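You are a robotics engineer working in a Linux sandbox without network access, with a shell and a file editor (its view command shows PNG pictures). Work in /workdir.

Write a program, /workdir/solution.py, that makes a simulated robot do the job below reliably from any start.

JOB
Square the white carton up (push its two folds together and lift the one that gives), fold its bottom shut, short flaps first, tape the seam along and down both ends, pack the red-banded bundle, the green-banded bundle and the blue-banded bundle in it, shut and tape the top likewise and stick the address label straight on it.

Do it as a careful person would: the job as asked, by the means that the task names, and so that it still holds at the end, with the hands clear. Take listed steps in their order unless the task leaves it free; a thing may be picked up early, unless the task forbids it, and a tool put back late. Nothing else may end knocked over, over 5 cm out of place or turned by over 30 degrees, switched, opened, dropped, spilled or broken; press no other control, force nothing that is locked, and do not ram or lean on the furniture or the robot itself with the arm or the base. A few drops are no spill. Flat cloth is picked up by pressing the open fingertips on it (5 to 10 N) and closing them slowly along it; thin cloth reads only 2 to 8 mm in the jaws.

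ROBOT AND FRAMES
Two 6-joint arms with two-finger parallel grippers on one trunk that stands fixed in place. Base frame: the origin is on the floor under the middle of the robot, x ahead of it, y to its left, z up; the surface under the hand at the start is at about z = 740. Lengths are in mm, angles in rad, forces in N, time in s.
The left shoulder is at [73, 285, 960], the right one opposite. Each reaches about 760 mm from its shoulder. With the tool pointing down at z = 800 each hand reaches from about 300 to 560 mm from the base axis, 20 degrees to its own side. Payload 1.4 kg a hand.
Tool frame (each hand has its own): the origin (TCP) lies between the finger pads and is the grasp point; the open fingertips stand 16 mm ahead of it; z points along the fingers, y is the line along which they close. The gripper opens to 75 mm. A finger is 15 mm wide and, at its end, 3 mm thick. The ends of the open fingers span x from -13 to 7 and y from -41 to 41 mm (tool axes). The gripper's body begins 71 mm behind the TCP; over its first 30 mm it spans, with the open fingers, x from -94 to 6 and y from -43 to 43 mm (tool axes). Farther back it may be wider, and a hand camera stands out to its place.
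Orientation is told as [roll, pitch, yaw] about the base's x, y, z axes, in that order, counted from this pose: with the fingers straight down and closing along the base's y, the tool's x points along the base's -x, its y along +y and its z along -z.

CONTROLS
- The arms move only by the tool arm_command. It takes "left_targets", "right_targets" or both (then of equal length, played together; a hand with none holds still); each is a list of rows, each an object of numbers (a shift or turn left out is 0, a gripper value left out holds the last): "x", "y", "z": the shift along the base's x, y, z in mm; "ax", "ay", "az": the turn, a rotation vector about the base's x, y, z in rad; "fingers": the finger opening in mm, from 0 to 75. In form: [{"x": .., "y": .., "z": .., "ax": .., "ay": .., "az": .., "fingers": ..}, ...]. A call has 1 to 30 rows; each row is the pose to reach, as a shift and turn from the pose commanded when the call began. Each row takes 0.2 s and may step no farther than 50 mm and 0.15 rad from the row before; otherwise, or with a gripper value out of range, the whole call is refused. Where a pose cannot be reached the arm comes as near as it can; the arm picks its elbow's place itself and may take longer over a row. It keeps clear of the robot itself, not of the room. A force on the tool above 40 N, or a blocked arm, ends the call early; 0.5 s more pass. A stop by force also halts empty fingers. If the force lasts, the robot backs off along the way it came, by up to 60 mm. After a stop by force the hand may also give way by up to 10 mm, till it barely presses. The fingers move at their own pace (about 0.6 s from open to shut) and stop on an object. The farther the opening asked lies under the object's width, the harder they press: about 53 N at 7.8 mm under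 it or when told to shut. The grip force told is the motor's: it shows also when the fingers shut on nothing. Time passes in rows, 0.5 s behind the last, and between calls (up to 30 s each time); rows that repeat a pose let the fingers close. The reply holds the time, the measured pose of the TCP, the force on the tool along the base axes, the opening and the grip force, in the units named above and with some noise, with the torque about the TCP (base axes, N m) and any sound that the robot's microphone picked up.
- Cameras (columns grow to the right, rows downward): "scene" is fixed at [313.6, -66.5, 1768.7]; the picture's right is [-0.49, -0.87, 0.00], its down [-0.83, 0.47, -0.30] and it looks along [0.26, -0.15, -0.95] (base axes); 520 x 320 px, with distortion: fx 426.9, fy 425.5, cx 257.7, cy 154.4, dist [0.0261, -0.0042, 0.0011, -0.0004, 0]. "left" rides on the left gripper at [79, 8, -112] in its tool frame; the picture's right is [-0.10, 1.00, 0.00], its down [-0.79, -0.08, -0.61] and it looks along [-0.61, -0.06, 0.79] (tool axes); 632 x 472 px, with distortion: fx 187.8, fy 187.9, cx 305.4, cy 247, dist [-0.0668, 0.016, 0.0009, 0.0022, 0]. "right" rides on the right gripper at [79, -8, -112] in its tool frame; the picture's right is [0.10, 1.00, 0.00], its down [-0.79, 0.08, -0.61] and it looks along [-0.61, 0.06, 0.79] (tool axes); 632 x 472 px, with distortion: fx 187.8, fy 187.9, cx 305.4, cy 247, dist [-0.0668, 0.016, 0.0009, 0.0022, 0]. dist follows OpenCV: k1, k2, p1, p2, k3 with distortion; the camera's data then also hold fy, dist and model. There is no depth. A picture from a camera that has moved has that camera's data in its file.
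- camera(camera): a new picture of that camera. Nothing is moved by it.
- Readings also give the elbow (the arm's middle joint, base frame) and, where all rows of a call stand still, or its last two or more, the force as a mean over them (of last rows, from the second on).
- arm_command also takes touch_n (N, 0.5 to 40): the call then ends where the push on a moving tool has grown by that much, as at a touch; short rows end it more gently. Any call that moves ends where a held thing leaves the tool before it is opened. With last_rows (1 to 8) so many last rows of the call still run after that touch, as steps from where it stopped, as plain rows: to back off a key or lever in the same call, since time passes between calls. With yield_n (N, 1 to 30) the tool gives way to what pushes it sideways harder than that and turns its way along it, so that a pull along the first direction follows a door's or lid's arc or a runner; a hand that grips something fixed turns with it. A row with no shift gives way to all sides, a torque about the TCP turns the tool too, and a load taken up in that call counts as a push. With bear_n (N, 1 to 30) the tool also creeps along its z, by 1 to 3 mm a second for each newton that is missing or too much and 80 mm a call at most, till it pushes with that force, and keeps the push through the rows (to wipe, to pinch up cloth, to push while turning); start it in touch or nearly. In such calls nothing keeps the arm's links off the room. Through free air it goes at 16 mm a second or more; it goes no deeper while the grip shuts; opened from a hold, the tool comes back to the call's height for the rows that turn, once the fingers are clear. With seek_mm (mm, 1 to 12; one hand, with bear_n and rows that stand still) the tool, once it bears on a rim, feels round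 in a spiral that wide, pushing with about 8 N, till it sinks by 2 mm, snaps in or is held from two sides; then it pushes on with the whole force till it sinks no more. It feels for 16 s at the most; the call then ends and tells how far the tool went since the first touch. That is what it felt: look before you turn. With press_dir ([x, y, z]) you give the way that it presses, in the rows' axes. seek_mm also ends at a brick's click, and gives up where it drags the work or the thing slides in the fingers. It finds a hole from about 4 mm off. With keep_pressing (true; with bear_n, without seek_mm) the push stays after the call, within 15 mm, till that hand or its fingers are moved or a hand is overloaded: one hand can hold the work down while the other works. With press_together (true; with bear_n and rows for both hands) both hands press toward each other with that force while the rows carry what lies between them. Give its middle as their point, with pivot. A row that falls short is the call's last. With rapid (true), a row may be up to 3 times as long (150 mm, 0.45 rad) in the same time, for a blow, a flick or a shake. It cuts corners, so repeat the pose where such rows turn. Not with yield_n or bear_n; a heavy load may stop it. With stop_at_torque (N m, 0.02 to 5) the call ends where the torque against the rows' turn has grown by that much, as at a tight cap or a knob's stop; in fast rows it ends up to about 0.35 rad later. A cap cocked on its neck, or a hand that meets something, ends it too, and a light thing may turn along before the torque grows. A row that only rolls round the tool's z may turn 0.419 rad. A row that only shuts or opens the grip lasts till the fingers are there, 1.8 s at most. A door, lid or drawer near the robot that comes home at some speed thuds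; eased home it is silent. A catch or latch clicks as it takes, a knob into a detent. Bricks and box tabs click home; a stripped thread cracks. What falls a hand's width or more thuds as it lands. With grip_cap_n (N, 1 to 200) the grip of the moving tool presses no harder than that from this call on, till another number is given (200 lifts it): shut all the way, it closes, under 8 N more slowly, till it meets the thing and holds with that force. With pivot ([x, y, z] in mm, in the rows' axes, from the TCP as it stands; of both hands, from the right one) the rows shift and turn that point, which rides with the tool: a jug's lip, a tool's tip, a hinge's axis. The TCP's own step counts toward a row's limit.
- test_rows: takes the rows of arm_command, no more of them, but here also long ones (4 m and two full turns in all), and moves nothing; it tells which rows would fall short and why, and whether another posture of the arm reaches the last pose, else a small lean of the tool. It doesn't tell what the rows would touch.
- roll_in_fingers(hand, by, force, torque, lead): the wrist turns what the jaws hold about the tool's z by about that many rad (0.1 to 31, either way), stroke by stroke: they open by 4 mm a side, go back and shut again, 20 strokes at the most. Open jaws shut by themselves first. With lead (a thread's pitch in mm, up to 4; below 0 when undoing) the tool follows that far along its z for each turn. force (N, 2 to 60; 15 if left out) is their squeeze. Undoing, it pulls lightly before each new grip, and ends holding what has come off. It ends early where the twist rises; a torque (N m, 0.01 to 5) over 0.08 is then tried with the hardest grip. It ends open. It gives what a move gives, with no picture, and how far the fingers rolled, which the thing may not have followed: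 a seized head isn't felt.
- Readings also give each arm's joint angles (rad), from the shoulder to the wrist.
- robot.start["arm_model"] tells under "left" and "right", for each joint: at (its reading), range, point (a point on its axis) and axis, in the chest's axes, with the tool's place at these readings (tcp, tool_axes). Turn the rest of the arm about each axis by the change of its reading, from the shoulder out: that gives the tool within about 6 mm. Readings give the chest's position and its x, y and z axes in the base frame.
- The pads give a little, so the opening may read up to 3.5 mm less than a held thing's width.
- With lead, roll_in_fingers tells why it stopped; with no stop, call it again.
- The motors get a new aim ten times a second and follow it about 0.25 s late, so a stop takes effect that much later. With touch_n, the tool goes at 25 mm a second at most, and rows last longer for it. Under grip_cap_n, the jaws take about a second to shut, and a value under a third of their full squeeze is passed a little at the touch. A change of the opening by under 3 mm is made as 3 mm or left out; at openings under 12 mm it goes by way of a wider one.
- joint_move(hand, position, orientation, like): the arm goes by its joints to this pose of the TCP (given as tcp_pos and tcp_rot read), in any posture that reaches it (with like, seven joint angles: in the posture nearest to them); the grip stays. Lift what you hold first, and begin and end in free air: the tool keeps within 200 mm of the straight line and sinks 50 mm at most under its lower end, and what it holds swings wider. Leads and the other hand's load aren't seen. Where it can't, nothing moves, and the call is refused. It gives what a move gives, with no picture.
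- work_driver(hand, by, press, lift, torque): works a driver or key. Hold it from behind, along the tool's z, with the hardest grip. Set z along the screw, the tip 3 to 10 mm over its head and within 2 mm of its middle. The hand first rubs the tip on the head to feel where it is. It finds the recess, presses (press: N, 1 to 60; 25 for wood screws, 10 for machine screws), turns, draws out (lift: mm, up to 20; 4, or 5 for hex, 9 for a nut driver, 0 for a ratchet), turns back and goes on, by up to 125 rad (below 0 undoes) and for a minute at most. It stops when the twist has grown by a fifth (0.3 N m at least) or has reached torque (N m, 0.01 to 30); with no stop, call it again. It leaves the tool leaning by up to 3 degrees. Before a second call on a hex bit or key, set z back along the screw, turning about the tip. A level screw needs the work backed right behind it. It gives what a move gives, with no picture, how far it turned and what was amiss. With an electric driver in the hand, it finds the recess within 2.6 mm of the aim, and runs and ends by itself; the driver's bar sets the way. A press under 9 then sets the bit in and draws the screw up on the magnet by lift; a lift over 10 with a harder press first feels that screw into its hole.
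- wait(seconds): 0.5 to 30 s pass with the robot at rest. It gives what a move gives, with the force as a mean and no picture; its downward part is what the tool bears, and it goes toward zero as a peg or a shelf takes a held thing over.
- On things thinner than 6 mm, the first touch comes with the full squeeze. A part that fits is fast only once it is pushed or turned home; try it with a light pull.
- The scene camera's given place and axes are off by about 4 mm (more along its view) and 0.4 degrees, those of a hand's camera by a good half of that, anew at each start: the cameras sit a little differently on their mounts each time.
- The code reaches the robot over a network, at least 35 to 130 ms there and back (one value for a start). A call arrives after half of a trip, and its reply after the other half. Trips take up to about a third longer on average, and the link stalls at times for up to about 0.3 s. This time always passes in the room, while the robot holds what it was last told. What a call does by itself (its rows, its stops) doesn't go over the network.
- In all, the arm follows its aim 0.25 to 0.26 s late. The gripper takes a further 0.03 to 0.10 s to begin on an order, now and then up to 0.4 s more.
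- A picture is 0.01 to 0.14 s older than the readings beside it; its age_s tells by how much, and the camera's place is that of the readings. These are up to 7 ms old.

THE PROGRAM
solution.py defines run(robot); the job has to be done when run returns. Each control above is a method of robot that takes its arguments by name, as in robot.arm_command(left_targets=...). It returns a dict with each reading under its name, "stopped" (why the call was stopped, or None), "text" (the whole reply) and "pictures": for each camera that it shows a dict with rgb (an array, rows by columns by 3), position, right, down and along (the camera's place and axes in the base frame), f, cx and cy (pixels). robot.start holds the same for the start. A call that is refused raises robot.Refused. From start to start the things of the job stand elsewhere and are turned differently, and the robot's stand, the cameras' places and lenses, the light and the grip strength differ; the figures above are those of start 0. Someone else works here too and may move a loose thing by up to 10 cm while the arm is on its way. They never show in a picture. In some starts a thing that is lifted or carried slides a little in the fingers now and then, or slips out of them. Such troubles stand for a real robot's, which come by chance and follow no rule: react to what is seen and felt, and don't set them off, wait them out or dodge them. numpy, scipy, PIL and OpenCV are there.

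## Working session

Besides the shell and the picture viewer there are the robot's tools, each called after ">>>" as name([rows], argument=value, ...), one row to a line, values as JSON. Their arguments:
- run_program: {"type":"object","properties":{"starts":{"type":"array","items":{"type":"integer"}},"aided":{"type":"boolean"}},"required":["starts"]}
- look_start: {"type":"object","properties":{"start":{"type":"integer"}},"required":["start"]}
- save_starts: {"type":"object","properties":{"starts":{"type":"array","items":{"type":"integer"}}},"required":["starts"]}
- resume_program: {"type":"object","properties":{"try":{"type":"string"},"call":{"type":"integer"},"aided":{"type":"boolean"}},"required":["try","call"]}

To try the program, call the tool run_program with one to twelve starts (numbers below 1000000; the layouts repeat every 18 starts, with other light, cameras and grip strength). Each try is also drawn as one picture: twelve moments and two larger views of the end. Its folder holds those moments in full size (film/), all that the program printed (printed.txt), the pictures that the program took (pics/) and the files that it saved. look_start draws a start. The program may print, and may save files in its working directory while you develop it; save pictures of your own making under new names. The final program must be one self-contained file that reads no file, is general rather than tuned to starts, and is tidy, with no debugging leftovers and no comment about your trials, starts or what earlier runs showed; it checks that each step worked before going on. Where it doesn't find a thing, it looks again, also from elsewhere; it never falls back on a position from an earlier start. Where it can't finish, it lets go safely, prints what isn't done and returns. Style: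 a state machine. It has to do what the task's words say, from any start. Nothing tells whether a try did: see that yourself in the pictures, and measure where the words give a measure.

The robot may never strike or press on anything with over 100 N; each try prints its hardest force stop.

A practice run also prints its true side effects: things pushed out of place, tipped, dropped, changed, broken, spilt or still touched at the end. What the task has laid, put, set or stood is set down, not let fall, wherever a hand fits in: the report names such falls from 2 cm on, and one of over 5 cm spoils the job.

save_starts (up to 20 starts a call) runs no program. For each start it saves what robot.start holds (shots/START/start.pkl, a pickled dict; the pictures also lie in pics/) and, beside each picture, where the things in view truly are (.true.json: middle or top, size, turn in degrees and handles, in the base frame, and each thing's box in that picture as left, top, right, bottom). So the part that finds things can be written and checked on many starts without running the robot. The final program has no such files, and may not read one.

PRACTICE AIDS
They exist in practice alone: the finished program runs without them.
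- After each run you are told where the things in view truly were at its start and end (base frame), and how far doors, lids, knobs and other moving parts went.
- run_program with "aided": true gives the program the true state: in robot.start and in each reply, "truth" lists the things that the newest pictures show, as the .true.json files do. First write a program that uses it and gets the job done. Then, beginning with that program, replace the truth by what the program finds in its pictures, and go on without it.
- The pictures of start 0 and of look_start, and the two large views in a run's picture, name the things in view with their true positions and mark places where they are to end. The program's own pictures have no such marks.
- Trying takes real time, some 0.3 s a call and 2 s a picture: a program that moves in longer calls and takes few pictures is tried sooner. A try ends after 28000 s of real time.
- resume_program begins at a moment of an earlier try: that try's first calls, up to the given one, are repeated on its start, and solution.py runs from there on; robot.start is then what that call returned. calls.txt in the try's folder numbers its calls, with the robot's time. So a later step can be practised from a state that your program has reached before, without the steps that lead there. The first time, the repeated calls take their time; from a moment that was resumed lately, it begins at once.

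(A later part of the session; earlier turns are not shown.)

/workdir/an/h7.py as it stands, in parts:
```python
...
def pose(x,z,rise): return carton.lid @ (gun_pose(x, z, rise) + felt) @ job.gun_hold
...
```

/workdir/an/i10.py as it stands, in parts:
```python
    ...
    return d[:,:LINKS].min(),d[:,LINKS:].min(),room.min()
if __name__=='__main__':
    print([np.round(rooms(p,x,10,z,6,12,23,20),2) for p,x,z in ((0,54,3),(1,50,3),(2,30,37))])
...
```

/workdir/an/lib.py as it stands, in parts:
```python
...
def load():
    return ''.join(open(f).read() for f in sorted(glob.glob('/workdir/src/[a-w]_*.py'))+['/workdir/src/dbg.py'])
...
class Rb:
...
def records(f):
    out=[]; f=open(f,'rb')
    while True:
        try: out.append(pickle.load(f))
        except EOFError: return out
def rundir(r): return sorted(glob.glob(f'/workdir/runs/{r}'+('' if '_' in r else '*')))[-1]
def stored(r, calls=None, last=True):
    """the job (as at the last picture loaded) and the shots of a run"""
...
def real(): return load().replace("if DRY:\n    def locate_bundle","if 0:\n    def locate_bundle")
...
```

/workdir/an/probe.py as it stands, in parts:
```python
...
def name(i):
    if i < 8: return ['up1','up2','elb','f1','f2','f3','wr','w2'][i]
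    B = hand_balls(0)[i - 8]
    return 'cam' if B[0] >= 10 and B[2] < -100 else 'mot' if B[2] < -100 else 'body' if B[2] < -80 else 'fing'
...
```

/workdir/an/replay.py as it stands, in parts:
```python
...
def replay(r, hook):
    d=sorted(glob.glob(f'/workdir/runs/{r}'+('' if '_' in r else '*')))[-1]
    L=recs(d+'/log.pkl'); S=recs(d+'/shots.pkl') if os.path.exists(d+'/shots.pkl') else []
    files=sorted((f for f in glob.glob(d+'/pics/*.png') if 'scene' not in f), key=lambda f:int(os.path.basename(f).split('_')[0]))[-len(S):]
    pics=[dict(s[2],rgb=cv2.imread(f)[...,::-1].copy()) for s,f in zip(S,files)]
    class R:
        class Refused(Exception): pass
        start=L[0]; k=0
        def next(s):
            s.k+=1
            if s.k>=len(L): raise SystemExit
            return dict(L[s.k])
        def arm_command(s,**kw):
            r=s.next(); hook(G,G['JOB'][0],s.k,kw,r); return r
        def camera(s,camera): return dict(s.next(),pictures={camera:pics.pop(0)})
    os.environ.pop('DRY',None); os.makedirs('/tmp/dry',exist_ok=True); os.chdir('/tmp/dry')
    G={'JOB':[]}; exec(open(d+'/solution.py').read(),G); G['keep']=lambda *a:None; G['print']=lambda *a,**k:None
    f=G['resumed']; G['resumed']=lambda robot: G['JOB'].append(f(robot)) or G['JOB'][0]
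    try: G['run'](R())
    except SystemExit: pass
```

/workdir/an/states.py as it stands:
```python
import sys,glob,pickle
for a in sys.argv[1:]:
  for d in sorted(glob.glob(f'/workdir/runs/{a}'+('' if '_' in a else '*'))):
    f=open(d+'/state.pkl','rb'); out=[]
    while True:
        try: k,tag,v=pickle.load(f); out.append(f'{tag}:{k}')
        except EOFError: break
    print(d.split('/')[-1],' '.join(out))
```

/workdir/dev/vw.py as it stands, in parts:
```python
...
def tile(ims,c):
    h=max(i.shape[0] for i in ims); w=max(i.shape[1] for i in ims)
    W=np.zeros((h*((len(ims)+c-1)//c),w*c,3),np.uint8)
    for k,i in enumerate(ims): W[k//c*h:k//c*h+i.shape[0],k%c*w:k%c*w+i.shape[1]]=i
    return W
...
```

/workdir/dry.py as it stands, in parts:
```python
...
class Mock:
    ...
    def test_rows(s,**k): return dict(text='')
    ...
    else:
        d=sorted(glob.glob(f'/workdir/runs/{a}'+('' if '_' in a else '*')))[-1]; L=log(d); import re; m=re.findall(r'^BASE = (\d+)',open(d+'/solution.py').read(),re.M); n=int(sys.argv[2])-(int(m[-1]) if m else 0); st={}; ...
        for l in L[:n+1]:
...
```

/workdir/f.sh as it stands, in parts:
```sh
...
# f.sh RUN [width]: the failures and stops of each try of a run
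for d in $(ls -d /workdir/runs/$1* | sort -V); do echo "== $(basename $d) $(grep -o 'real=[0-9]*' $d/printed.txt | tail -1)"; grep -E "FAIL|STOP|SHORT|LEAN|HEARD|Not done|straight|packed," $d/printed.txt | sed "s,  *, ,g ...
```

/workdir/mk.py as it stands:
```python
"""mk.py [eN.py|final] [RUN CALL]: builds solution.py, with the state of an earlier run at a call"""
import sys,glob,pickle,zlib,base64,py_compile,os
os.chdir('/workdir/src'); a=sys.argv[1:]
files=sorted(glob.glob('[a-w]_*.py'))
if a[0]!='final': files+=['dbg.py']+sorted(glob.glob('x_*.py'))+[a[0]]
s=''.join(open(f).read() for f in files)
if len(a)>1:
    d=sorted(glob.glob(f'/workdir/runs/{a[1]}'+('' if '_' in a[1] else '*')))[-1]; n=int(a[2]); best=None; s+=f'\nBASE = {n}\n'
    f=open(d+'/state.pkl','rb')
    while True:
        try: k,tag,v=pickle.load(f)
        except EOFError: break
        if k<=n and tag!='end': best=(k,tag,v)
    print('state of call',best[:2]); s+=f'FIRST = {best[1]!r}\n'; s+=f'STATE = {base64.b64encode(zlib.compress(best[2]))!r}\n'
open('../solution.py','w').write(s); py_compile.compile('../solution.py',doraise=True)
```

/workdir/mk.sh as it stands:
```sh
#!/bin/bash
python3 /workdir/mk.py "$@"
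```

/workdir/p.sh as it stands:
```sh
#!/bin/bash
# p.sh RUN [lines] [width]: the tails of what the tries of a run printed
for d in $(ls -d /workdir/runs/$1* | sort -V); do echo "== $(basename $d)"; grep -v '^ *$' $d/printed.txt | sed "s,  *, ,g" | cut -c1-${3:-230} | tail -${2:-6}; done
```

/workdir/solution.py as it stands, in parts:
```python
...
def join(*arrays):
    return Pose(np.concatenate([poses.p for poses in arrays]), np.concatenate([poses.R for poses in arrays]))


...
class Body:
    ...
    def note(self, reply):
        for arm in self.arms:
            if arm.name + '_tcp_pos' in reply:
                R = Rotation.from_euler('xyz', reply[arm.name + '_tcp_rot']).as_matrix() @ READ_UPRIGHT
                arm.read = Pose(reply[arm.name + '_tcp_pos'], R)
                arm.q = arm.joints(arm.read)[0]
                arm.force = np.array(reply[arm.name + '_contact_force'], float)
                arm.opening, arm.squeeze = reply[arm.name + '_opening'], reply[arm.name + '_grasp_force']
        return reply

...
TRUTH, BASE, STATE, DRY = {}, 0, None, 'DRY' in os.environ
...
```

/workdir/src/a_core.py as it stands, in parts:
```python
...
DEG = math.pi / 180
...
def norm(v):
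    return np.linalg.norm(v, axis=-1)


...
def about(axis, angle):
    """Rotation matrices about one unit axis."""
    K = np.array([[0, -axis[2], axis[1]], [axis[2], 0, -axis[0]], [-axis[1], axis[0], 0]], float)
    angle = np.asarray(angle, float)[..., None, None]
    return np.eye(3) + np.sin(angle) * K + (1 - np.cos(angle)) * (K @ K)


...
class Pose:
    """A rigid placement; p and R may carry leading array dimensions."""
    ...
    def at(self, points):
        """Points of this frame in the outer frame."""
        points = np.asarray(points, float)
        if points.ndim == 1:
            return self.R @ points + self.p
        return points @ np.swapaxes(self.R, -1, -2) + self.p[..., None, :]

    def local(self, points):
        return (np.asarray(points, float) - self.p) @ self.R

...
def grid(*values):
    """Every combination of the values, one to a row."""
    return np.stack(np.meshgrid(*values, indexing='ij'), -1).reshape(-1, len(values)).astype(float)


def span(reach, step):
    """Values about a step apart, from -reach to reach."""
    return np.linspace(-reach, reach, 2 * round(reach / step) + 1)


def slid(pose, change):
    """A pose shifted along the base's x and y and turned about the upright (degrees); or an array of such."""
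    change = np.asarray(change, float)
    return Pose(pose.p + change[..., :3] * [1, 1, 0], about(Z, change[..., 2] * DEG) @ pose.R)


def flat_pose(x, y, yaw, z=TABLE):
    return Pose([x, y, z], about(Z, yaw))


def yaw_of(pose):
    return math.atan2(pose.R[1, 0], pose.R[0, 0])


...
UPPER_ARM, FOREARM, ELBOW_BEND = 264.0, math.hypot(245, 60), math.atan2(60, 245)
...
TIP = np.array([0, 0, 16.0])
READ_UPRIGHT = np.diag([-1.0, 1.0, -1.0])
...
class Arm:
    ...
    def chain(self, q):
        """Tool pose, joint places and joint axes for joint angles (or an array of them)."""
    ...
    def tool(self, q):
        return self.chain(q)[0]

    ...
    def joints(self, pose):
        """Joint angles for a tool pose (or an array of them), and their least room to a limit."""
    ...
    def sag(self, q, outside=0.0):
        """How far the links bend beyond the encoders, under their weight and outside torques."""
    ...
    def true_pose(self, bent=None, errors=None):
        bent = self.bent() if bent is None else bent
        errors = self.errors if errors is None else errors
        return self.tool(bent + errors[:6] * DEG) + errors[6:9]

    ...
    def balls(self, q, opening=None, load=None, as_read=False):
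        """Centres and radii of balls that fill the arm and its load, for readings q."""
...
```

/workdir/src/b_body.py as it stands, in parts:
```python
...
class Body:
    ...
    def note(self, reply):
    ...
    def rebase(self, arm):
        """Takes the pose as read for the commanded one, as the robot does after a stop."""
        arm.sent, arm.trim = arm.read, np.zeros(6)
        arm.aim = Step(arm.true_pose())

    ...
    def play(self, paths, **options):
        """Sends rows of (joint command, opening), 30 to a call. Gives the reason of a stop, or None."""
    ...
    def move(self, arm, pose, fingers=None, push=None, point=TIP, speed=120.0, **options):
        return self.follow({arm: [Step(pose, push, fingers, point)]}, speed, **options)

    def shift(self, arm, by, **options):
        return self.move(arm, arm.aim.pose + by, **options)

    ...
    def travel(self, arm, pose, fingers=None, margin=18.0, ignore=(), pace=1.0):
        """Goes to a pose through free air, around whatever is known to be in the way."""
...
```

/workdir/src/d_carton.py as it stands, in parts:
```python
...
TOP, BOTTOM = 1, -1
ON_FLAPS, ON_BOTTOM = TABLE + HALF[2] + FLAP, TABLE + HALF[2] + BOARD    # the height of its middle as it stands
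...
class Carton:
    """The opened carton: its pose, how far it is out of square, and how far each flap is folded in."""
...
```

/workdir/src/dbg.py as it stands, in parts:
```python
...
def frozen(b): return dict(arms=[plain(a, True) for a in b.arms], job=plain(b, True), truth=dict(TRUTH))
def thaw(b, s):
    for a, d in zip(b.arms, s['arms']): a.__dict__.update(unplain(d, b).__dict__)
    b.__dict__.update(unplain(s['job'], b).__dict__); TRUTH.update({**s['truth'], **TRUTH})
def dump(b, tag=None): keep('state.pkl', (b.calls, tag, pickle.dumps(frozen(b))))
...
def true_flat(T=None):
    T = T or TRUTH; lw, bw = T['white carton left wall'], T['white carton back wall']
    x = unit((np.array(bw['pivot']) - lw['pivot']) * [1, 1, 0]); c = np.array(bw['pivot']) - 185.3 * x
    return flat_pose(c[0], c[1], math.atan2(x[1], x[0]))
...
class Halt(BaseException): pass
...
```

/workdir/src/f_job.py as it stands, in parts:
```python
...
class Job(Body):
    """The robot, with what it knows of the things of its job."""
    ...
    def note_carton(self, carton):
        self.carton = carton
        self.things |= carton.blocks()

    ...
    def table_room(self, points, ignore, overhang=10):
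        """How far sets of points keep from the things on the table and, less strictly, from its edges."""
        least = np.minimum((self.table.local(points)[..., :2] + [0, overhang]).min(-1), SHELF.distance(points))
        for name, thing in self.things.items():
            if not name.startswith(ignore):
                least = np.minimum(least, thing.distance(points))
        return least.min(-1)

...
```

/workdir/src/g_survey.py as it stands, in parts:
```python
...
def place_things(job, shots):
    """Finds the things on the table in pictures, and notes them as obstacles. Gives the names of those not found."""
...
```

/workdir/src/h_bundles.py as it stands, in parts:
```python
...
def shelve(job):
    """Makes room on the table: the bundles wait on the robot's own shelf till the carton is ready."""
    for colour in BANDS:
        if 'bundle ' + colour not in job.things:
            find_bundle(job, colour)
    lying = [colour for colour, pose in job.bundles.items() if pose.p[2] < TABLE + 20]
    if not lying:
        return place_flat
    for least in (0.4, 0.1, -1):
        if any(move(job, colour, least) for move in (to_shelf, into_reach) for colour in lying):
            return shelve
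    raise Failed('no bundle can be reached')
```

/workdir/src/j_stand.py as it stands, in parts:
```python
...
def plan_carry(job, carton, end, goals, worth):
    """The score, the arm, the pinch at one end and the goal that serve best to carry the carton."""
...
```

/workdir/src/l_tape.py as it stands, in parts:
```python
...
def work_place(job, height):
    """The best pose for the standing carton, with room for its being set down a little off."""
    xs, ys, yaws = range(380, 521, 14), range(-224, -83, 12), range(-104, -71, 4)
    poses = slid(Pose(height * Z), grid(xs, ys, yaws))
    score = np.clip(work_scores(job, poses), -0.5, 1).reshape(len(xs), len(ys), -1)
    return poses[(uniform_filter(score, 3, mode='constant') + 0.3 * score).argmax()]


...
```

```bash
cd /workdir && cat > an/calls.py <<'EOF'
"""calls.py RUN_startN a b [hands]: the readings of some calls"""
import sys,pickle,re,numpy as np
np.set_printoptions(precision=0,suppress=True)
d='/workdir/runs/'+sys.argv[1]; f=open(d+'/log.pkl','rb'); L=[]
while True:
    try: L.append(pickle.load(f))
    except EOFError: break
m=re.findall(r'^BASE = (\d+)',open(d+'/solution.py').read(),re.M); base=int(m[-1]) if m else 0
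for k in range(int(sys.argv[2]),int(sys.argv[3])+1):
    l=L[k-base]; s=f"{k} t{l.get('t',0):.1f}"
    for h in ('left','right'):
        if h[0] in (sys.argv[4] if len(sys.argv)>4 else 'lr') and h+'_tcp_pos' in l: s+=f" {h[0]}{np.array(l[h+'_tcp_pos'])} F{np.array(l[h+'_contact_force'])} o{l[h+'_opening']:.1f}"
    if len(sys.argv)>5: s+=' '+' '.join(f"{np.array(t['centre'])}{t.get('yaw',0):.0f}" for t in l.get('truth') or [] if sys.argv[5] in t['name'])
    print(re.sub(' +',' ',s).replace('. ',' ').replace('.]',']').replace('[ ','['))
EOF
python3 an/calls.py 112_start0 314 321 lr; echo; python3 an/calls.py 112_start2 86 93 r banded; echo;  python3 an/calls.py 112_start2 112 119 r banded
```

```text
314 t0.0
315 t716.9 l[426 -140 981] F[-1 -0 12] o74.0 r[178 -686 799] F[-2 2 1] o49.9
316 t717.9 l[426 -140 981] F[-1 -0 11] o74.0 r[178 -686 799] F[-2 2 2] o49.9
317 t719.0 l[426 -140 981] F[1 1 10] o74.0 r[178 -686 799] F[-2 -0 4] o49.9
318 t720.1 l[426 -140 981] F[-1 0 10] o74.0 r[181 -689 799] F[-1 -2 4] o49.9
319 t721.7 l[426 -140 981] F[0 -0 11] o74.0 r[188 -701 782] F[-2 1 10] o49.9
320 t723.1 l[426 -141 997] F[-1 1 3] o74.5 r[184 -696 768] F[0 -1 0] o49.9
321 t724.2 l[426 -141 997] F[-1 0 2] o74.5 r[184 -696 768] F[-1 -0 -0] o49.9

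86 t175.5 r[561 -160 817] F[10 3 1] o74.9 [113 -15 873]166 [546 -172 757]-129 [599 -282 757]128
87 t176.8 r[557 -160 811] F[10 3 0] o74.9 [113 -15 873]166 [546 -172 757]-129 [599 -282 757]128
88 t177.9 r[559 -160 819] F[-4 -2 -0] o74.9 [113 -15 873]166 [546 -172 757]-129 [599 -282 757]128
89 t178.9 r[558 -161 812] F[2 1 0] o74.9 [113 -15 873]166 [546 -172 757]-129 [599 -282 757]128
90 t180.7 r[563 -159 779] F[-8 -2 1] o74.9 [113 -15 873]166 [546 -172 757]-129 [599 -282 757]128
91 t181.7 r[554 -160 771] F[-5 -2 -0] o74.9 [113 -15 873]166 [546 -172 757]-129 [599 -282 757]128
92 t183.0 r[544 -167 758] F[7 2 -1] o74.9 [113 -15 873]166 [545 -172 757]-130 [599 -282 757]128
93 t184.2 r[550 -164 760] F[9 4 1] o74.9 [113 -15 873]166 [545 -172 757]-130 [599 -282 757]128

112 t0.0 [113 -15 873]166 [114 -108 873]-14 [599 -282 757]128
113 t222.7 r[618 -283 827] F[4 0 1] o72.4 [113 -15 873]166 [114 -108 873]-14 [599 -282 757]128
114 t223.7 r[618 -284 816] F[4 1 1] o72.4 [113 -15 873]166 [114 -108 873]-14 [599 -282 757]128
115 t224.8 r[624 -284 835] F[-10 -0 -1] o72.4 [113 -15 873]166 [114 -108 873]-14 [599 -282 757]128
116 t226.0 r[622 -284 827] F[9 0 1] o72.4 [113 -15 873]166 [114 -108 873]-14 [599 -282 757]128
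117 t227.6 r[627 -283 796] F[-10 -0 -1] o72.4 [113 -15 873]166 [114 -108 873]-14 [597 -283 757]128
118 t228.7 r[612 -282 780] F[-8 -1 0] o72.1 [113 -15 873]166 [114 -108 873]-14 [592 -285 757]130
119 t229.7 r[613 -282 775] F[9 0 -2] o72.4 [113 -15 873]166 [114 -108 873]-14 [592 -285 757]130
```

```bash
cd /workdir && cat > an/k1.py <<'EOF'
exec(open('/workdir/an/lib.py').read()); exec(load())
for r,ks in (('112_start0',(315,318,319,320)),('112_start2',(90,91,92,116,117,118))):
    L=records(rundir(r)+'/log.pkl'); job=Job(Rb(1))
    for k in ks:
        job.note(L[k]); a=job.right; tool,places,ways=a.chain(a.q)
        J=np.vstack([np.cross(ways,(tool.p-places)/1000).T,ways.T])
        F=np.linalg.inv(J.T)[:3]
        print(r,k,a.q,'bend %.2f'%(a.q[2]-ELBOW_BEND),'N per Nm',np.round(norm(F.T),1),'lowest %.0f'%((a.balls(a.q,a.opening)[0][:,2]-a.balls(a.q,a.opening)[1]).min()))
EOF
python3 an/k1.py
```

```text
112_start0 315 [-1.3   0.54  1.9   0.39  1.35 -0.66] bend 1.66 N per Nm [2.6 3.8 5.3 4.  0.8 2.5] lowest 781
112_start0 318 [-1.29  0.54  1.89  0.37  1.36 -0.65] bend 1.65 N per Nm [2.6 3.8 5.3 4.  0.9 2.5] lowest 782
112_start0 319 [-1.29  0.59  1.91  0.25  1.34 -0.65] bend 1.67 N per Nm [2.6 3.8 5.2 4.  1.  2.4] lowest 764
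STOP 4 stopped in row 1 (right hand): the force on the tool passed its limit at 40 N (the readings are from after the stop); the commanded pose is now the me
112_start0 320 [-1.29  0.63  1.91  0.26  1.35 -0.65] bend 1.67 N per Nm [2.6 3.8 5.2 4.  0.9 2.5] lowest 751
112_start2 90 [ 0.33  1.3   0.55  1.16  1.6  -0.55] bend 0.31 N per Nm [ 1.9 12.5 25.3 13.1  0.3  1.8] lowest 759
112_start2 91 [ 0.33  1.33  0.53  1.2   1.59 -0.55] bend 0.29 N per Nm [ 1.9 13.5 27.3 14.1  0.2  1.9] lowest 752
STOP 3 stopped in row 1 (right hand): the force on the tool passed its limit at 40 N (the readings are from after the stop); the commanded pose is now the me
112_start2 92 [ 0.32  1.34  0.56  1.2   1.59 -0.55] bend 0.32 N per Nm [ 1.9 12.2 24.6 12.7  0.1  1.9] lowest 740
112_start2 116 [0.01 1.17 0.62 1.05 1.73 0.93] bend 0.38 N per Nm [ 1.9 10.2 20.5 10.7  0.5  1.8] lowest 805
112_start2 117 [0.01 1.28 0.52 1.06 1.72 0.93] bend 0.28 N per Nm [ 1.8 13.8 28.  14.5  0.5  1.8] lowest 775
STOP 6 stopped in row 1 (right hand): the force on the tool passed its limit at 40 N (the readings are from after the stop); the commanded pose is now the me
112_start2 118 [0.01 1.29 0.57 1.07 1.72 0.93] bend 0.33 N per Nm [ 1.8 11.7 23.6 12.3  0.4  1.8] lowest 760
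```

```bash
cd /workdir; python3 an/calls.py 112_start10 93 101 r green; echo; python3 an/calls.py 112_start7 91 97 l | cut -c1-70; python3 an/calls.py 112_start7 122 128 l blue; echo; python3 an/calls.py 112_start7 137 144 lr blue | cut -c1-150; echo; python3 an/calls.py 112_start9 101 109 lr green | cut -c1-150
```

```text
93 t185.4 r[455 -48 801] F[5 4 0] o75.0 [455 -52 757]50
94 t186.5 r[451 -48 797] F[2 2 0] o75.0 [455 -52 757]50
95 t187.6 r[452 -48 800] F[-1 -0 -0] o75.0 [455 -52 757]50
96 t189.3 r[455 -45 771] F[-0 0 1] o75.0 [455 -52 757]50
97 t190.3 r[453 -47 763] F[-8 -5 0] o75.0 [455 -52 757]50
98 t192.2 r[454 -47 762] F[0 -1 1] o54.3 [454 -52 757]50
99 t193.6 r[452 -49 802] F[-1 -1 -2] o54.3 [453 -53 796]50
100 t196.9 r[236 23 894] F[-0 -1 -0] o0.0 [692 -40 17]3
101 t198.3 r[236 23 894] F[0 -1 -0] o0.0 [692 -40 17]3

91 t176.9 l[504 46 805] F[7 -4 -1] o72.2
92 t178.2 l[505 46 775] F[-2 2 0] o72.2
93 t179.0 l[503 48 762] F[3 -2 -0] o72.2
94 t180.6 l[504 48 762] F[-2 2 -1] o54.2
95 t182.0 l[504 49 799] F[-1 -0 -2] o54.2
96 t184.8 l[301 -56 883] F[-2 1 -0] o0.0
97 t185.6 l[301 -56 883] F[-1 1 -0] o0.0
122 t227.8 l[637 3 762] F[3 -2 0] o72.2 [661 -11 757]154
123 t228.9 l[635 4 758] F[10 -5 -1] o72.2 [661 -11 757]154
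124 t229.9 l[632 5 758] F[8 -4 -2] o72.2 [661 -11 757]154
125 t230.8 l[635 4 765] F[-10 4 1] o72.2 [661 -11 757]154
126 t232.8 l[635 5 767] F[0 -0 -0] o54.2 [659 -11 758]155
127 t234.6 l[640 2 815] F[7 -4 -2] o0.0 [657 -10 757]154
128 t235.6 l[640 2 812] F[1 -1 -0] o0.0 [657 -10 757]154

137 t256.4 l[631 4 800] F[-4 2 1] o74.2 r[278 -443 1135] F[1 -1 0] o75.0 [657 -10 757]154
138 t258.0 l[634 1 763] F[2 -0 2] o74.2 r[278 -443 1135] F[0 -1 0] o75.0 [657 -10 757]154
139 t258.9 l[632 3 757] F[10 -5 -2] o74.2 r[278 -443 1135] F[1 -0 -0] o75.0 [657 -10 757]154
140 t259.9 l[627 6 758] F[4 -2 -1] o74.2 r[278 -443 1135] F[1 -1 2] o75.0 [657 -10 757]154
141 t261.1 l[632 3 769] F[9 -4 -2] o74.2 r[278 -443 1135] F[0 0 1] o75.0 [657 -10 757]154
142 t262.2 l[632 4 768] F[0 -0 0] o74.2 r[277 -443 1135] F[1 0 0] o75.0 [657 -10 757]154
143 t263.7 l[627 5 810] F[0 -1 -2] o74.2 r[277 -443 1135] F[0 0 0] o75.0 [657 -10 757]154
144 t264.8 l[627 5 809] F[-0 0 -1] o74.2 r[277 -442 1133] F[1 -0 0] o75.0 [657 -10 757]154

101 t222.6 l[316 237 1136] F[-0 -0 -1] o72.3 r[678 35 823] F[4 3 0] o72.3 [691 24 757]-104
102 t223.9 l[316 237 1136] F[-0 0 0] o72.3 r[680 32 818] F[-11 -6 2] o72.3 [691 24 757]-104
103 t225.0 l[316 237 1136] F[0 -0 -0] o72.3 r[680 32 816] F[3 2 0] o72.3 [691 24 757]-104
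104 t226.2 l[316 237 1136] F[-1 -1 0] o72.3 r[679 32 817] F[-10 -4 1] o72.3 [691 24 757]-104
105 t227.8 l[316 237 1136] F[0 0 0] o72.3 r[680 32 783] F[-3 -1 0] o72.3 [691 24 757]-104
106 t229.7 l[316 237 1136] F[0 -1 -0] o72.3 r[684 35 788] F[1 1 -0] o0.0 [724 18 757]-118
107 t231.5 l[316 237 1136] F[1 -1 1] o72.3 r[680 36 783] F[-6 -4 2] o74.2 [743 7 757]-137
108 t233.1 l[316 237 1136] F[0 -0 -1] o72.3 r[678 32 825] F[1 1 -2] o74.2 [743 7 757]-137
109 t234.2 l[316 236 1136] F[0 -1 0] o72.3 r[678 32 824] F[-1 -2 -1] o74.2 [743 7 757]-137
```

```bash
cd /workdir && cat > an/k2.py <<'EOF'
exec(open('/workdir/an/lib.py').read()); exec(real())
import resource,time
job,shots=stored('112_start8',range(58,69)); print([s.call for s in shots])
_l=locate
def locate(*a,**k):
    t=time.time(); r=_l(*a,**k); print('locate %.1fs %.2f'%(time.time()-t,r[1]),resource.getrusage(0).ru_maxrss//1000,'MB'); return r
t=time.time(); print(place_things(job,shots), '%.1f'%(time.time()-t), resource.getrusage(0).ru_maxrss//1000)
pickle.dump(frozen(job),open('/tmp/j8.pkl','wb'))
for f in (to_shelf,):
    t=time.time()
    def pick_bundle(job,arm,colour,grip,hold): print('pick',arm.name,colour); raise Halt()
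    try: shelve(job)
    except Halt: pass
    print('%.1f'%(time.time()-t), resource.getrusage(0).ru_maxrss//1000)
EOF
timeout 300 python3 an/k2.py 2>&1 | tail -12; grep -c . runs/112_start8/printed.txt; python3 an/states.py 112_start8 112_start2 112_start3 | sed 's/shelve/sh/g; s/place_flat/pf/g' | cut -c1-420
```

```text
[58, 60, 62, 64, 66, 68]
locate 1.8s 0.85 153 MB
locate 1.8s 0.87 167 MB
locate 1.8s 0.92 189 MB
locate 2.6s 0.87 213 MB
locate 3.8s 0.80 263 MB
locate 1.4s 0.94 263 MB
[] 13.4 263
pick left red
0.5 263
11
112_start8 survey:0
112_start2 survey:0 sh:68 sh:82 sh:95 sh:110 sh:120 sh:123 sh:141 pf:141 pf:147 pf:165 pf:183 pf:201 pf:219 pf:237 pf:255 pf:273 pf:291 pf:297 pf:303 pf:309 pf:315 pf:321 pf:327 pf:333 pf:339 pf:345 pf:351 pf:357 pf:363 pf:369 pf:375 pf:381 end:390
112_start3 survey:0 sh:69 sh:85 sh:100 sh:115 sh:130 sh:143 sh:159 sh:175 sh:190 sh:203 sh:221 sh:238 sh:252 sh:264 sh:279 sh:295 sh:312 sh:326 sh:344 sh:357 sh:371 sh:383 sh:397 sh:415 sh:429 end:448
```

```bash
cd /workdir && cat > an/k3.py <<'EOF'
import glob,pickle,numpy as np,re
for d in sorted(glob.glob('/workdir/runs/*')):
    try: f=open(d+'/log.pkl','rb')
    except: continue
    L=[]
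    while True:
        try: L.append(pickle.load(f))
        except Exception: break
    L=[l for l in L if 'left_contact_force' in l and 'right_contact_force' in l]
    for k in range(1,len(L)):
        s=L[k].get('stopped') or next((key+' '+str(L[k][key]) for key in L[k] if 'out of reach' in key),None)
        if not s: continue
        o='right' if 'left hand' in s or s.startswith('left') else 'left'
        a,b=(np.linalg.norm(L[j][o+'_contact_force']) for j in (k-1,k))
        if a>8.5 and abs(L[k-1][o+'_contact_force'][2])>7: print(d[14:],k,re.sub(r'stopped in row \d+','',s)[:52],'| other %.0f>%.0f moved %.0f'%(a,b,np.linalg.norm(np.subtract(L[k][o+'_tcp_pos'],L[k-1][o+'_tcp_pos']))))
EOF
python3 an/k3.py | tail -14
```

```text
083_start6 80  (right hand): the force on the tool passed its limi | other 9>3 moved 26
090_start6 46 right hand out of reach, approached as far as the ar | other 12>12 moved 0
112_start0 250  (right hand): the force on the tool passed its limi | other 11>3 moved 17
112_start13 159 left hand out of reach, approached as far as the arm | other 20>21 moved 0
112_start13 160 left hand out of reach, approached as far as the arm | other 21>25 moved 30
112_start13 161 left hand out of reach, approached as far as the arm | other 25>23 moved 2
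112_start13 163 right hand out of reach, approached as far as the ar | other 23>23 moved 0
112_start13 164 left hand out of reach, approached as far as the arm | other 22>22 moved 0
112_start13 166 left hand out of reach, approached as far as the arm | other 22>19 moved 9
112_start13 168 left hand out of reach, approached as far as the arm | other 21>20 moved 0
112_start13 170 left hand out of reach, approached as far as the arm | other 21>21 moved 0
112_start13 171 left hand out of reach, approached as far as the arm | other 21>21 moved 0
112_start13 172 left hand out of reach, approached as far as the arm | other 21>21 moved 0
112_start13 174 left hand out of reach, approached as far as the arm | other 21>21 moved 0
```

```bash
cd /workdir && for s in 4 16 13 7; do echo == $s; grep -v "^ *$" runs/112_start$s/printed.txt | sed "s,  *, ,g" | awk '/-> square_up/{f=1} f' | grep -E "^ \[[0-9]+\] (12 3|18 24|18 4|18 0|35 6|70 4|95 1|143|97|stand|swiv)|find_carton|LEAN|FAIL" | sed 's/ L0 R0 F[01] B0//' | cut -c1-105 | awk '!/LEAN/ || !l++' | head -11; done; grep -h "leant" -o -m1 runs/112_start4/log.pkl | head -1; python3 - <<'EOF'
import pickle
f=open('/workdir/runs/112_start4/log.pkl','rb')
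for k in range(146): l=pickle.load(f)
print([x for x in l['text'].split('\n') if 'leant' in x])
EOF
```

```text
== 4
 [131] 18 0 | [ 364. -250. 746.] yaw -100 [-0. -1. 0.] th 2 L0 R-0 F0 B0 | l-0,-0,-0 r1,0,-0
 [132] 18 4 | [ 363. -250. 747.] yaw -100 [-0. -1. 0.] th 2 L0 R-0 F0 B0 | l-0,-0,0 r0,3,-0
 [134] 18 24 | [ 363. -249. 758.] yaw -100 [-0. -1. -0.] th 11 L0 R-0 F0 B0 | l-0,-0,0 r-2,0,-1
 [136] 35 6 0 | [ 365. -240. 782.] yaw -100 [ 0. -1. 0.01] th 31 L0 R-0 F0 B0 | l1,-0,-0 r7,8,0
 [138] 70 4 0 | [ 372. -199. 816.] yaw -100 [-0.01 -1. 0. ] th 72 L0 R-0 F0 B0 | l1,-1,0 r-3,-4,1
 [140] 95 1 5 | [ 377. -168. 820.] yaw -100 [-0.01 -1. 0. ] th 98 L0 R-0 F0 B0 | l0,-1,0 r-2,-3,2
LEAN 145 left up to 10 N orearm l
 [145] 143 2 | [ 388. -116. 796.] yaw -100 [ 0. -1. 0.] th 135 L0 R-0 F0 B0 | l4,14,-8 r11,-17,1
 [146] 143 2 | [ 389. -116. 796.] yaw -100 [ 0. -1. 0.] th 135 L0 R-0 F0 B0 | l4,14,-8 r11,-17,1
 [149] 97 0 | [ 381. -159. 818.] yaw -100 [-0. -1. 0.] th 96 L0 R-0 F0 B0 | l7,11,-9 r-0,1,1
 find_carton (0 -2 -1 y0.3 s-1 0 2 2 -0)
== 16
 [132] 18 0 | [ 326. -237. 746.] yaw -98 [-0. -1. 0.] th 2 | l-0,-0,0 r1,-0,-0
 [133] 18 4 | [ 327. -237. 746.] yaw -98 [-0. -1. 0.] th 2 | l-0,-0,0 r0,4,-1
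 [135] 18 24 | [ 327. -236. 757.] yaw -98 [ 0. -1. -0.] th 10 | l-0,-0,0 r-2,1,-4
 [137] 35 6 0 | [ 328. -227. 781.] yaw -98 [-0. -1. 0.] th 30 | l0,0,-0 r7,10,1
 [139] 70 4 0 | [ 334. -187. 815.] yaw -98 [-0.01 -1. 0. ] th 72 | l0,-0,0 r-2,-3,-1
 [141] 95 1 5 | [ 339. -155. 820.] yaw -98 [-0.01 -1. -0. ] th 97 | l0,-1,1 r-1,-3,-1
 [146] 143 2 | [351. -95. 797.] yaw -99 [ 0. -1. 0.] th 135 | l-5,9,3 r3,-16,3
 [147] 143 2 | [352. -94. 797.] yaw -99 [ 0. -1. 0.] th 135 | l-5,9,3 r3,-17,3
 [150] 97 0 | [ 343. -143. 819.] yaw -99 [ 0. -1. 0.] th 92 | l0,8,0 r1,2,1
 find_carton (-1 6 -2 y0.1 s3 0 1 0 -0)
 [157] stand -9.0 0.99 | [ 342. -152. 819.] yaw -99 [-0. -1. 0.] th 85 | l-2,4,2 r1,0,-0
== 13
 [133] 18 0 | [ 325. -232. 746.] yaw -104 [-0. -1. 0.] th 2 L0 R-0 F0 B0 | l-0,-1,1 r1,0,-3
 [134] 18 4 | [ 324. -232. 747.] yaw -104 [-0. -1. 0.] th 2 L0 R-0 F0 B0 | l-0,-0,1 r0,3,-3
 [136] 18 24 | [ 325. -231. 759.] yaw -104 [-0. -1. -0.] th 12 L0 R-0 F0 B0 | l-0,-0,1 r-3,-2,-5
 [138] 35 6 0 | [ 327. -221. 783.] yaw -104 [-0. -1. -0.] th 32 L0 R-0 F0 B0 | l0,-0,-1 r5,6,-1
 [140] 70 4 0 | [ 337. -182. 816.] yaw -104 [-0.01 -1. -0. ] th 72 L0 R-0 F0 B0 | l0,-0,-2 r-4,-4,-0
 [142] 95 1 5 | [ 344. -151. 819.] yaw -104 [-0.01 -1. -0. ] th 98 L0 R-0 F0 B0 | l-0,-0,-2 r-3,-3,1
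LEAN 147 left up to 7 N orearm l
 [147] 143 2 | [361. -95. 796.] yaw -104 [ 0. -1. 0.] th 135 L0 R-0 F0 B0 | l-4,13,-2 r5,-18,5
 [148] 143 2 | [361. -95. 796.] yaw -104 [ 0. -1. 0.] th 135 L0 R-0 F0 B0 | l-4,13,-2 r4,-18,5
 [151] 97 0 | [ 349. -141. 818.] yaw -104 [ 0. -1. 0.] th 94 L0 R-0 F0 B0 | l0,9,-3 r-0,0,1
 find_carton (-15 -8 -2 y-0.1 s-5 -1 2 1 -0)
== 7
 [187] 18 0 | [ 364. -149. 746.] yaw -95 [-0. -1. 0.] th 2 L0 R-0 F0 B0 | l-0,-0,-0 r-0,0,-1
 [188] 18 4 | [ 364. -149. 747.] yaw -95 [-0. -1. 0.] th 2 L0 R-0 F0 B0 | l-0,-0,-0 r-1,1,-1
 [190] 18 24 | [ 365. -148. 758.] yaw -95 [-0. -1. 0.] th 11 L0 R-0 F0 B0 | l0,-0,-0 r-3,-1,-3
 [192] 35 6 0 | [ 365. -136. 784.] yaw -95 [ 0. -1. 0.] th 32 L0 R-0 F0 B0 | l1,4,-1 r2,4,-2
 [194] 70 4 0 | [368. -96. 814.] yaw -95 [ 0. -1. 0.] th 69 L0 R-0 F0 B0 | l-0,8,-2 r-2,-1,-0
 [196] 95 1 5 | [370. -64. 818.] yaw -95 [ 0. -1. -0.] th 94 L0 R-0 F0 B0 | l-2,12,-4 r-0,-3,-1
 [201] 143 2 | [379. 1. 797.] yaw -95 [ 0. -1. 0.] th 135 L0 R-0 F0 B0 | l-5,4,1 r1,-13,3
 [202] 143 2 | [379. 1. 797.] yaw -95 [ 0. -1. 0.] th 135 L0 R-0 F0 B0 | l-5,5,1 r1,-13,3
 [205] 97 0 | [373. -51. 819.] yaw -95 [-0. -1. 0.] th 90 L0 R-0 F0 B0 | l-3,5,0 r1,4,-0
 find_carton (0 2 -1 y0.2 s-0 1 -0 -0 -0)
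 [212] stand -9.0 1.04 | [373. -60. 818.] yaw -95 [ 0. -1. 0.] th 83 L0 R-0 F0 B0 | l1,5,0 r-1,3,-1
['the left forearm leant on something, up to 10 N']grep: runs/112_start4/log.pkl: binary file matches
```

```bash
cd /workdir && for s in 0 1 11; do grep -E "\] (stand|swiv)" runs/112_start$s/printed.txt | sed "s,  *, ,g" | cut -c1-72; done; cat > an/k4.py <<'EOF'
exec(open('/workdir/an/lib.py').read()); exec(load())
def state(r,call):
    job=Job(Rb(1)); rec=[x for x in records(rundir(r)+'/state.pkl') if x[0]<=call][-1]; thaw(job,pickle.loads(rec[2])); return job
if __name__=='__main__':
  job=state('112_start7',207); K=job.carton
  changes = grid(span(60, 30), span(60, 30), np.arange(-48, 100, 12))
  goals = slid(work_place(job, ON_FLAPS), changes)
  room = job.table_room(goals.at(grid((-113, 0, 113), (-78, 0, 78), [-120])), ('carton',), 35)
  worth = np.tile(np.minimum(room / 15, 1) - np.abs(changes) @ [0.001, 0.001, 0.002] - 1, 2)
  goals = join(*(goals @ Pose(R=about(axis, math.pi)) for axis in (X, Y)))
  for yaw in map(int,sys.argv[1:]):
    for y in (-50,-130,-210,-290):
        out=[]
        for x in (330,370,410,450,490):
            k=Carton(flat_pose(x,y,yaw*DEG)@Pose([0,0,77],about(X,-math.pi/2)),4*DEG); job.note_carton(k)
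            s,arm,*_=plan_carry(job,k,BOTTOM,goals,worth); out.append('  -  ' if s<-1 else f'{s:.2f}{arm.name[0]}')
        print(yaw,y,*out)
EOF
(timeout 500 python3 an/k4.py -75 -90 -105 > /tmp/a.txt & timeout 500 python3 an/k4.py -120 -135 -150 > /tmp/b.txt; wait); paste /tmp/a.txt /tmp/b.txt
```

```text
 [168] stand 1.14 -9 | [ 450. -203. 819.] yaw -111 [-0. -1. 0.] th 85 L0
 [169] stand -9.0 1.04 | [ 449. -110. 819.] yaw -92 [-0. -1. 0.] th 85 L
 [185] stand 0.55 1.04 | [ 449. -110. 818.] yaw -92 [-0. -1. 0.] th 85 L
 [188] swivelled | [ 424. -105. 818.] yaw -113 [ 0. -1. 0.] th 82 L0 R-0
 [194] stand 1.16 -9 | [ 424. -105. 818.] yaw -113 [ 0. -1. 0.] th 82 L0
 [215] stand -9.0 0.99 | [340. -87. 819.] yaw -96 [-0. -1. -0.] th 84 L0
 [218] swivelled | [373. -94. 817.] yaw -126 [-0. -1. -0.] th 78 L0 R-0 
 [224] stand 1.16 -9 | [373. -94. 817.] yaw -126 [-0. -1. -0.] th 78 L0 
-75 -50   -     -     -   1.11l 1.11l	-120 -50 0.52r 1.16r 1.16r 1.16r 1.16r
-75 -130   -     -     -   1.11l 1.11l	-120 -130 0.52r 1.16r 1.16r 1.16r 1.16r
-75 -210   -     -     -   1.11l 1.11l	-120 -210 0.52r 1.16r 1.16r 1.16r 1.28l
-75 -290   -     -     -     -     -  	-120 -290 0.52r 1.16r 1.22l 1.38l 1.38l
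-90 -50   -     -   0.83l 0.83l 0.58r	-135 -50 0.81r 0.40l 0.40l 0.83r 1.16r
-90 -130   -     -     -     -   0.58r	-135 -130 1.16r 1.16r 1.16r 1.16r 1.16r
-90 -210   -     -   0.76l   -   0.95l	-135 -210 1.16r 1.16r 1.16r 1.33l 1.38l
-90 -290   -     -   0.76l 0.86l 1.28l	-135 -290 1.16r 1.28l 1.38l 1.38l 1.38l
-105 -50   -   0.52r 1.16r 1.16r 1.16r	-150 -50 0.40l 0.40l 0.40l 1.16r 1.16r
-105 -130   -   0.52r 1.16r 1.16r 1.00r	-150 -130 1.16r 1.03r 0.40l 1.16r 1.16r
-105 -210   -   0.52r 1.16r 0.80r 0.87l	-150 -210 1.16r 1.16r 1.16r 1.33l 1.30l
-105 -290   -     -     -   1.28l 1.38l	-150 -290 1.38l 1.35l 1.35l 1.35l 1.33l
```

```bash
cd /workdir && cat > an/k5.py <<'EOF'
exec(open('/workdir/an/k4.py').read().split("if __name__")[0])
for r in ('112_start2','112_start11','112_start1','112_start4','112_start7','112_start16','112_start0'):
    d=rundir(r); out=[]; S={x[0]:x for x in records(d+'/shots.pkl')}
    recs=[x for x in records(d+'/state.pkl') if x[1] in('place_flat','square_up')][:7 if r[-1] in '21' else 9]
    for k,tag,v in recs[1:]:
        job=Job(Rb(1)); thaw(job,pickle.loads(v)); before=max(c for c in S if c<=k); T=S[before][4]
        after=min(c for c in S if c>k)
        def tf(c):
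            try: f=true_flat({**S[c][3]['truth'],**S[c][4]}); return f'({f.p[0]:.0f} {f.p[1]:.0f} {yaw_of(f)/DEG:.0f})'
            except KeyError: return '?'
        if not out: out.append(tf(before))
        if tag=='place_flat': out.append(f'aim({job.flat.p[0]:.0f} {job.flat.p[1]:.0f} {yaw_of(job.flat)/DEG:.0f})>{tf(after)}')
    print(r[4:],*out)
EOF
timeout 300 python3 an/k5.py
```

```text
start2 (316 -342 -160) aim(380 -230 -95)>(339 -324 -159) aim(380 -230 -95)>(378 -298 -161) aim(380 -230 -95)>(406 -276 -163) aim(380 -230 -95)>(419 -258 -162) aim(380 -230 -95)>(417 -237 -159) aim(380 -230 -95)>(401 -224 -155)
start11 (316 -161 -137) aim(320 -170 -90)>(323 -166 -127) aim(320 -170 -90)>(326 -168 -119) aim(320 -170 -90)>(328 -170 -114) aim(320 -170 -90)>(330 -172 -111) aim(320 -170 -90)>(333 -172 -108) aim(320 -170 -90)>(330 -171 -105)
start1 (381 -274 -107) aim(440 -185 -95)>(442 -189 -92)
start4 (333 -414 -137) aim(365 -245 -100)>(365 -248 -100)
start7 (363 -184 -138) aim(380 -140 -95)>(370 -140 -101) aim(365 -140 -90)>(365 -144 -94)
start16 (289 -362 -124) aim(320 -230 -100)>(326 -234 -98)
start0 (411 -357 -173) aim(395 -290 -100)>(426 -304 -129) aim(395 -275 -100)>(422 -287 -117) aim(395 -275 -100)>(419 -280 -110)
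```

```bash
cd /workdir && cat > an/k6.py <<'EOF'
exec(open('/workdir/an/k4.py').read().split("if __name__")[0])
for r in ('112_start2','112_start11','112_start1','112_start4','112_start7','112_start16','112_start0','112_start13'):
    d=rundir(r); L=records(d+'/log.pkl'); out=[]
    recs=[x for x in records(d+'/state.pkl') if x[1]=='place_flat']
    for k,tag,v in recs[1:3]:
        job=Job(Rb(1)); thaw(job,pickle.loads(v)); s=''
        for j in (k-2,k-1):
            job.note(L[j]); a=job.right; P=a.true_pose(a.q+a.sag(a.q))
            if j==k-2: s=f'[{j}] vert-in-tool {np.round(np.degrees(np.arcsin(P.R[2,:2])))} at {np.round(job.flat.local(P.at(TIP)))} F{np.round(a.force)}'
        out.append(s)
    print(r[4:],*out)
EOF
timeout 300 python3 an/k6.py | sed 's/\.//g; s/  */ /g'
```

```text
start2 [145] vert-in-tool [-2 1] at [119 -68 19] F[-0 1 1] [163] vert-in-tool [-2 1] at [102 -48 19] F[-0 1 1]
start11 [113] vert-in-tool [-0 -0] at [ -5 -16 13] F[-1 -1 5] [119] vert-in-tool [-0 -0] at [-3 -8 13] F[-0 -0 6]
start1 [124] vert-in-tool [-1 -1] at [ 95 -54 12] F[-4 -0 7]
start4 [115] vert-in-tool [-1 -1] at [174 -9 11] F[-2 1 6]
start7 [165] vert-in-tool [ 0 -0] at [ 45 -17 13] F[-2 -1 7] [171] vert-in-tool [ 0 -0] at [-4 4 13] F[-3 -3 6]
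start16 [116] vert-in-tool [-1 -1] at [137 -15 13] F[-2 -0 8]
start0 [116] vert-in-tool [-0 -1] at [69 13 14] F[ 0 -0 6] [122] vert-in-tool [-0 -0] at [27 23 14] F[-1 1 6]
start13 [117] vert-in-tool [-0 -0] at [ 72 -40 11] F[0 0 5]
```

```bash
cd /workdir && python3 - <<'EOF'
import pickle,glob
def L(r):
    f=open(f'/workdir/runs/{r}/log.pkl','rb'); o=[]
    while True:
        try: o.append(pickle.load(f))
        except EOFError: return o
l=L('112_start2'); print(l[118]['text'][:330]); print('--')
l=L('112_start13'); print([x for x in l[165]['text'].split('\n') if 'reach' in x or 'command' in x])
EOF
python3 an/calls.py 112_start2 142 146 r; python3 an/calls.py 112_start13 162 166; grep -l joint_move runs/*/calls.txt | head -3
```

```text
t: 228.7
left_tcp_pos: [321.3, 234.3, 1132.2]
left_tcp_rot: [-0.049, -0.576, -0.225]
left_contact_force: [0.4, 0.1, 0.6]
left_moment: [0.01, 0.02, -0.02]
left_opening: 72.1
left_grasp_force: 0.0
left_joint angles: [0.215, -0.209, 0.0, 1.435, 1.34, 1.515, -0.01]
left_elbow: [26.0, 307.1, 1218.0]
right_tcp_pos: [612.4, -282.3, 779
--
['left hand out of reach, approached as far as the arm can: row 12 (row 12: the arm would meet the other arm; short by 8.0 mm and 0.035 rad)']
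142 t288.9 r[277 -517 992] F[1 -2 2] o72.4
143 t0.0
144 t296.8 r[324 -352 812] F[0 -2 1] o74.9
145 t298.6 r[320 -352 778] F[-0 1 1] o74.9
146 t304.3 r[406 -219 770] F[-6 -1 1] o74.9
162 t353.5 l[327 232 1147] F[-0 -1 0] o0.0 r[275 -151 982] F[0 -1 1] o64.1
163 t356.1 l[327 232 1147] F[-0 -1 -1] o0.0 r[244 -47 1051] F[0 0 -1] o64.1
164 t0.0
165 t372.0 l[287 -11 1000] F[5 6 3] o0.0 r[239 -60 1038] F[-5 -6 -5] o63.3
166 t373.7 l[286 15 1021] F[2 -2 3] o0.0 r[242 -50 1044] F[0 -1 -2] o64.1
```

```bash
cd /workdir && cat > src/e5.py <<'EOF'
def main(job):
    a, R = job.right, job.robot
    def probe(tag):
        import re
        out = []
        for row in ({'z': 700}, {'x': 600}):
            t = R.test_rows(right_targets=[row]); t = t['text'] if isinstance(t, dict) else t
            out += re.findall(r'short by ([\d.]+)', t)[:1]
        print(tag, out, 'read-sent', a.read.p - a.sent.p, 'F', a.force, 't', job.reply.get('t'))
    def sync(pose):
        try:
            r = job.note(R.joint_move(hand='right', position=list(map(float, pose.p)), orientation=list(map(float, Rotation.from_matrix(pose.R @ READ_UPRIGHT).as_euler('xyz'))), like=list(job.reply['right_joint angles'])))
            a.sent = pose; print('  jm', r['stopped'], [k for k in r if 'right_' not in k and 'left_' not in k])
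        except R.Refused as e: print('refused', e)
    job.travel(a, Pose([420, -420, 900], READ_UPRIGHT)); P = a.sent; probe('synced')
    job.shift(a, [-60, 30, 50]); sync(P); probe('joint move to the same')
    job.shift(a, [10, 5, 5]); sync(P); probe('short joint move')
    job.move(a, Pose([420, -420, 757], READ_UPRIGHT), push=-8 * Z, speed=60); probe('pressing')
    sync(a.read); probe('null move in touch'); job.rebase(a)
    job.play({a: [(a.joints(P)[0], None)]}); probe('back')
    job.note(R.arm_command(right_targets=[{'x': 40 * k} for k in range(1, 9)])); job.rebase(a); probe('too far')
    job.play({a: [(a.joints(P)[0], None)]}); probe('back')
    sync(P); probe('synced again')
EOF
./mk.sh e5.py
```

```text
(no output)
```

>>> run_program(starts=[11], aided=true)

```text
start 11: the program ran to its end; ended at 18 s after 29 calls; force stops 0; side effects: none; picture: runs/113_start11/film.png
truly, at the start (base frame, mm): red-banded bundle middle [682.0, 93.0, 757.0], turned -57.0 degrees; white carton inside top [340.0, -78.0, 818.0], turned -137.0 degrees; green-banded bundle middle [469.0, 85.0, 757.0], turned 31.0 degrees; blue-banded bundle middle [573.0, 157.0, 757.0], turned -122.0 degrees; address label middle [725.0, -115.0, 815.0], turned -141.0 degrees; white carton back wall middle [261.0, -213.0, 751.0], turned to 178.0 degrees (shut 90.0, open 0.0); white carton back bottom flap middle [200.0, -148.0, 751.0], turned to 0.0 degrees (shut 90.0, open 0.0); white carton left wall middle [396.0, -87.0, 748.0], turned to 2.0 degrees (shut 90.0, open 0.0); white carton front bottom flap middle [310.0, -46.0, 742.0], turned to 0.0 degrees (shut 90.0, open 0.0); white carton back top flap middle [322.0, -278.0, 751.0], turned to 0.0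 degrees (shut 90.0, open 0.0); white carton left bottom flap middle [338.0, -25.0, 748.0], turned to 0.0 degrees (shut 90.0, open 0.0); white carton front top flap middle [431.0, -176.0, 742.0], turned to 0.0 degrees (shut 90.0, open 0.0); white carton left top flap middle [454.0, -149.0, 748.0], turned to 0.0 degrees (shut 90.0, open 0.0)
truly, at the end (base frame, mm): red-banded bundle middle [682.0, 93.0, 757.0], turned -57.0 degrees; white carton inside top [340.0, -78.0, 818.0], turned -137.0 degrees; green-banded bundle middle [469.0, 85.0, 757.0], turned 31.0 degrees; blue-banded bundle middle [573.0, 157.0, 757.0], turned -122.0 degrees; address label middle [725.0, -115.0, 815.0], turned -141.0 degrees; carton leaflet middle [620.0, -466.0, 873.0], turned -139.0 degrees; white carton back top flap middle [322.0, -278.0, 751.0], turned to 0.0 degrees (shut 90.0, open 0.0); red tape gun middle [180.0, -524.0, 769.0], turned -54.0 degrees; white carton front top flap middle [431.0, -176.0, 742.0], turned to 0.0 degrees (shut 90.0, open 0.0); white carton back wall middle [261.0, -213.0, 751.0], turned to 178.0 degrees (shut 90.0, open 0.0); white carton left top flap middle [454.0, -149.0, 748.0], turned to 0.0 degrees (shut 90.0, open 0.0); white carton left bottom flap middle [338.0, -25.0, 748.0], turned to 0.0 degrees (shut 90.0, open 0.0); white carton front bottom flap middle [310.0, -46.0, 742.0], turned to 0.0 degrees (shut 90.0, open 0.0); white carton left wall middle [396.0, -87.0, 748.0], turned to 2.0 degrees (shut 90.0, open 0.0); white carton back bottom flap middle [200.0, -148.0, 751.0], turned to 0.0 degrees (shut 90.0, open 0.0); label feeder middle [741.0, -135.0, 777.0], turned -141.0 degrees
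truly, parts that move: white carton back wall turns from 90 (shut) to 0 (open) degrees: 178 at the start, 178 to 178 on the way, 178 at the end; white carton back bottom flap turns from 90 (shut) to 0 (open) degrees: 0 at the start, 0 to 0 on the way, 0 at the end; white carton left wall turns from 90 (shut) to 0 (open) degrees: 2 at the start, 2 to 2 on the way, 2 at the end; white carton front bottom flap turns from 90 (shut) to 0 (open) degrees: 0 at the start, 0 to 0 on the way, 0 at the end; white carton back top flap turns from 90 (shut) to 0 (open) degrees: 0 at the start, 0 to 0 on the way, 0 at the end; white carton left bottom flap turns from 90 (shut) to 0 (open) degrees: 0 at the start, 0 to 0 on the way, 0 at the end; white carton front top flap turns from 90 (shut) to 0 (open) degrees: 0 at the start, 0 to 0 on the way, 0 at the end; white carton left top flap turns from 90 (shut) to 0 (open) degrees: 0 at the start, 0 to 0 on the way, 0 at the end
```

```bash
cd /workdir && ./p.sh 113 20 150
```

```text
== 113_start11
synced ['617.0', '521.0'] read-sent [-2.38 -0.24 2.03] F [-2.5 0.6 -1. ] t 2.6
 jm None ['stopped', 'text', 't', 'chest position', 'chest axes', 'truth', 'pictures']
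joint move to the same ['616.0', '521.0'] read-sent [-0.98 1.56 -0.17] F [-6.6 1.7 -1.7] t 5.0
 jm None ['stopped', 'text', 't', 'chest position', 'chest axes', 'truth', 'pictures']
short joint move ['616.0', '521.0'] read-sent [-2.28 0.26 -1.27] F [-5.3 1.1 -0.7] t 7.5
pressing ['456.0', '481.0'] read-sent [ 0.37 -1.45 11.57] F [-5.6 0.8 7.8] t 11.8
 jm None ['stopped', 'text', 't', 'chest position', 'chest axes', 'truth', 'pictures']
null move in touch ['462.0', '480.0'] read-sent [0. 0. 1.3] F [ 1.3 -0.7 0. ] t 12.7
back ['615.0', '520.0'] read-sent [-1.48 1.66 -3.37] F [-1.5 0.9 -1.5] t 14.1
SHORT 9 right row 3 (row 3: joint 4 at its end (1 is at the shoulder); short by 38.0 mm and 0.0 rad)
too far ['696.0', '599.0'] read-sent [0. 0. 0.] F [ 3.6 -0.8 0.1] t 15.5
back ['625.0', '525.0'] read-sent [-1.98 4.26 5.13] F [ 4.6 -0.8 0.9] t 16.6
 jm None ['stopped', 'text', 't', 'chest position', 'chest axes', 'truth', 'pictures']
synced again ['617.0', '521.0'] read-sent [-0.38 2.06 -1.77] F [-3.5 0.9 -1.2] t 17.4
end 11
```

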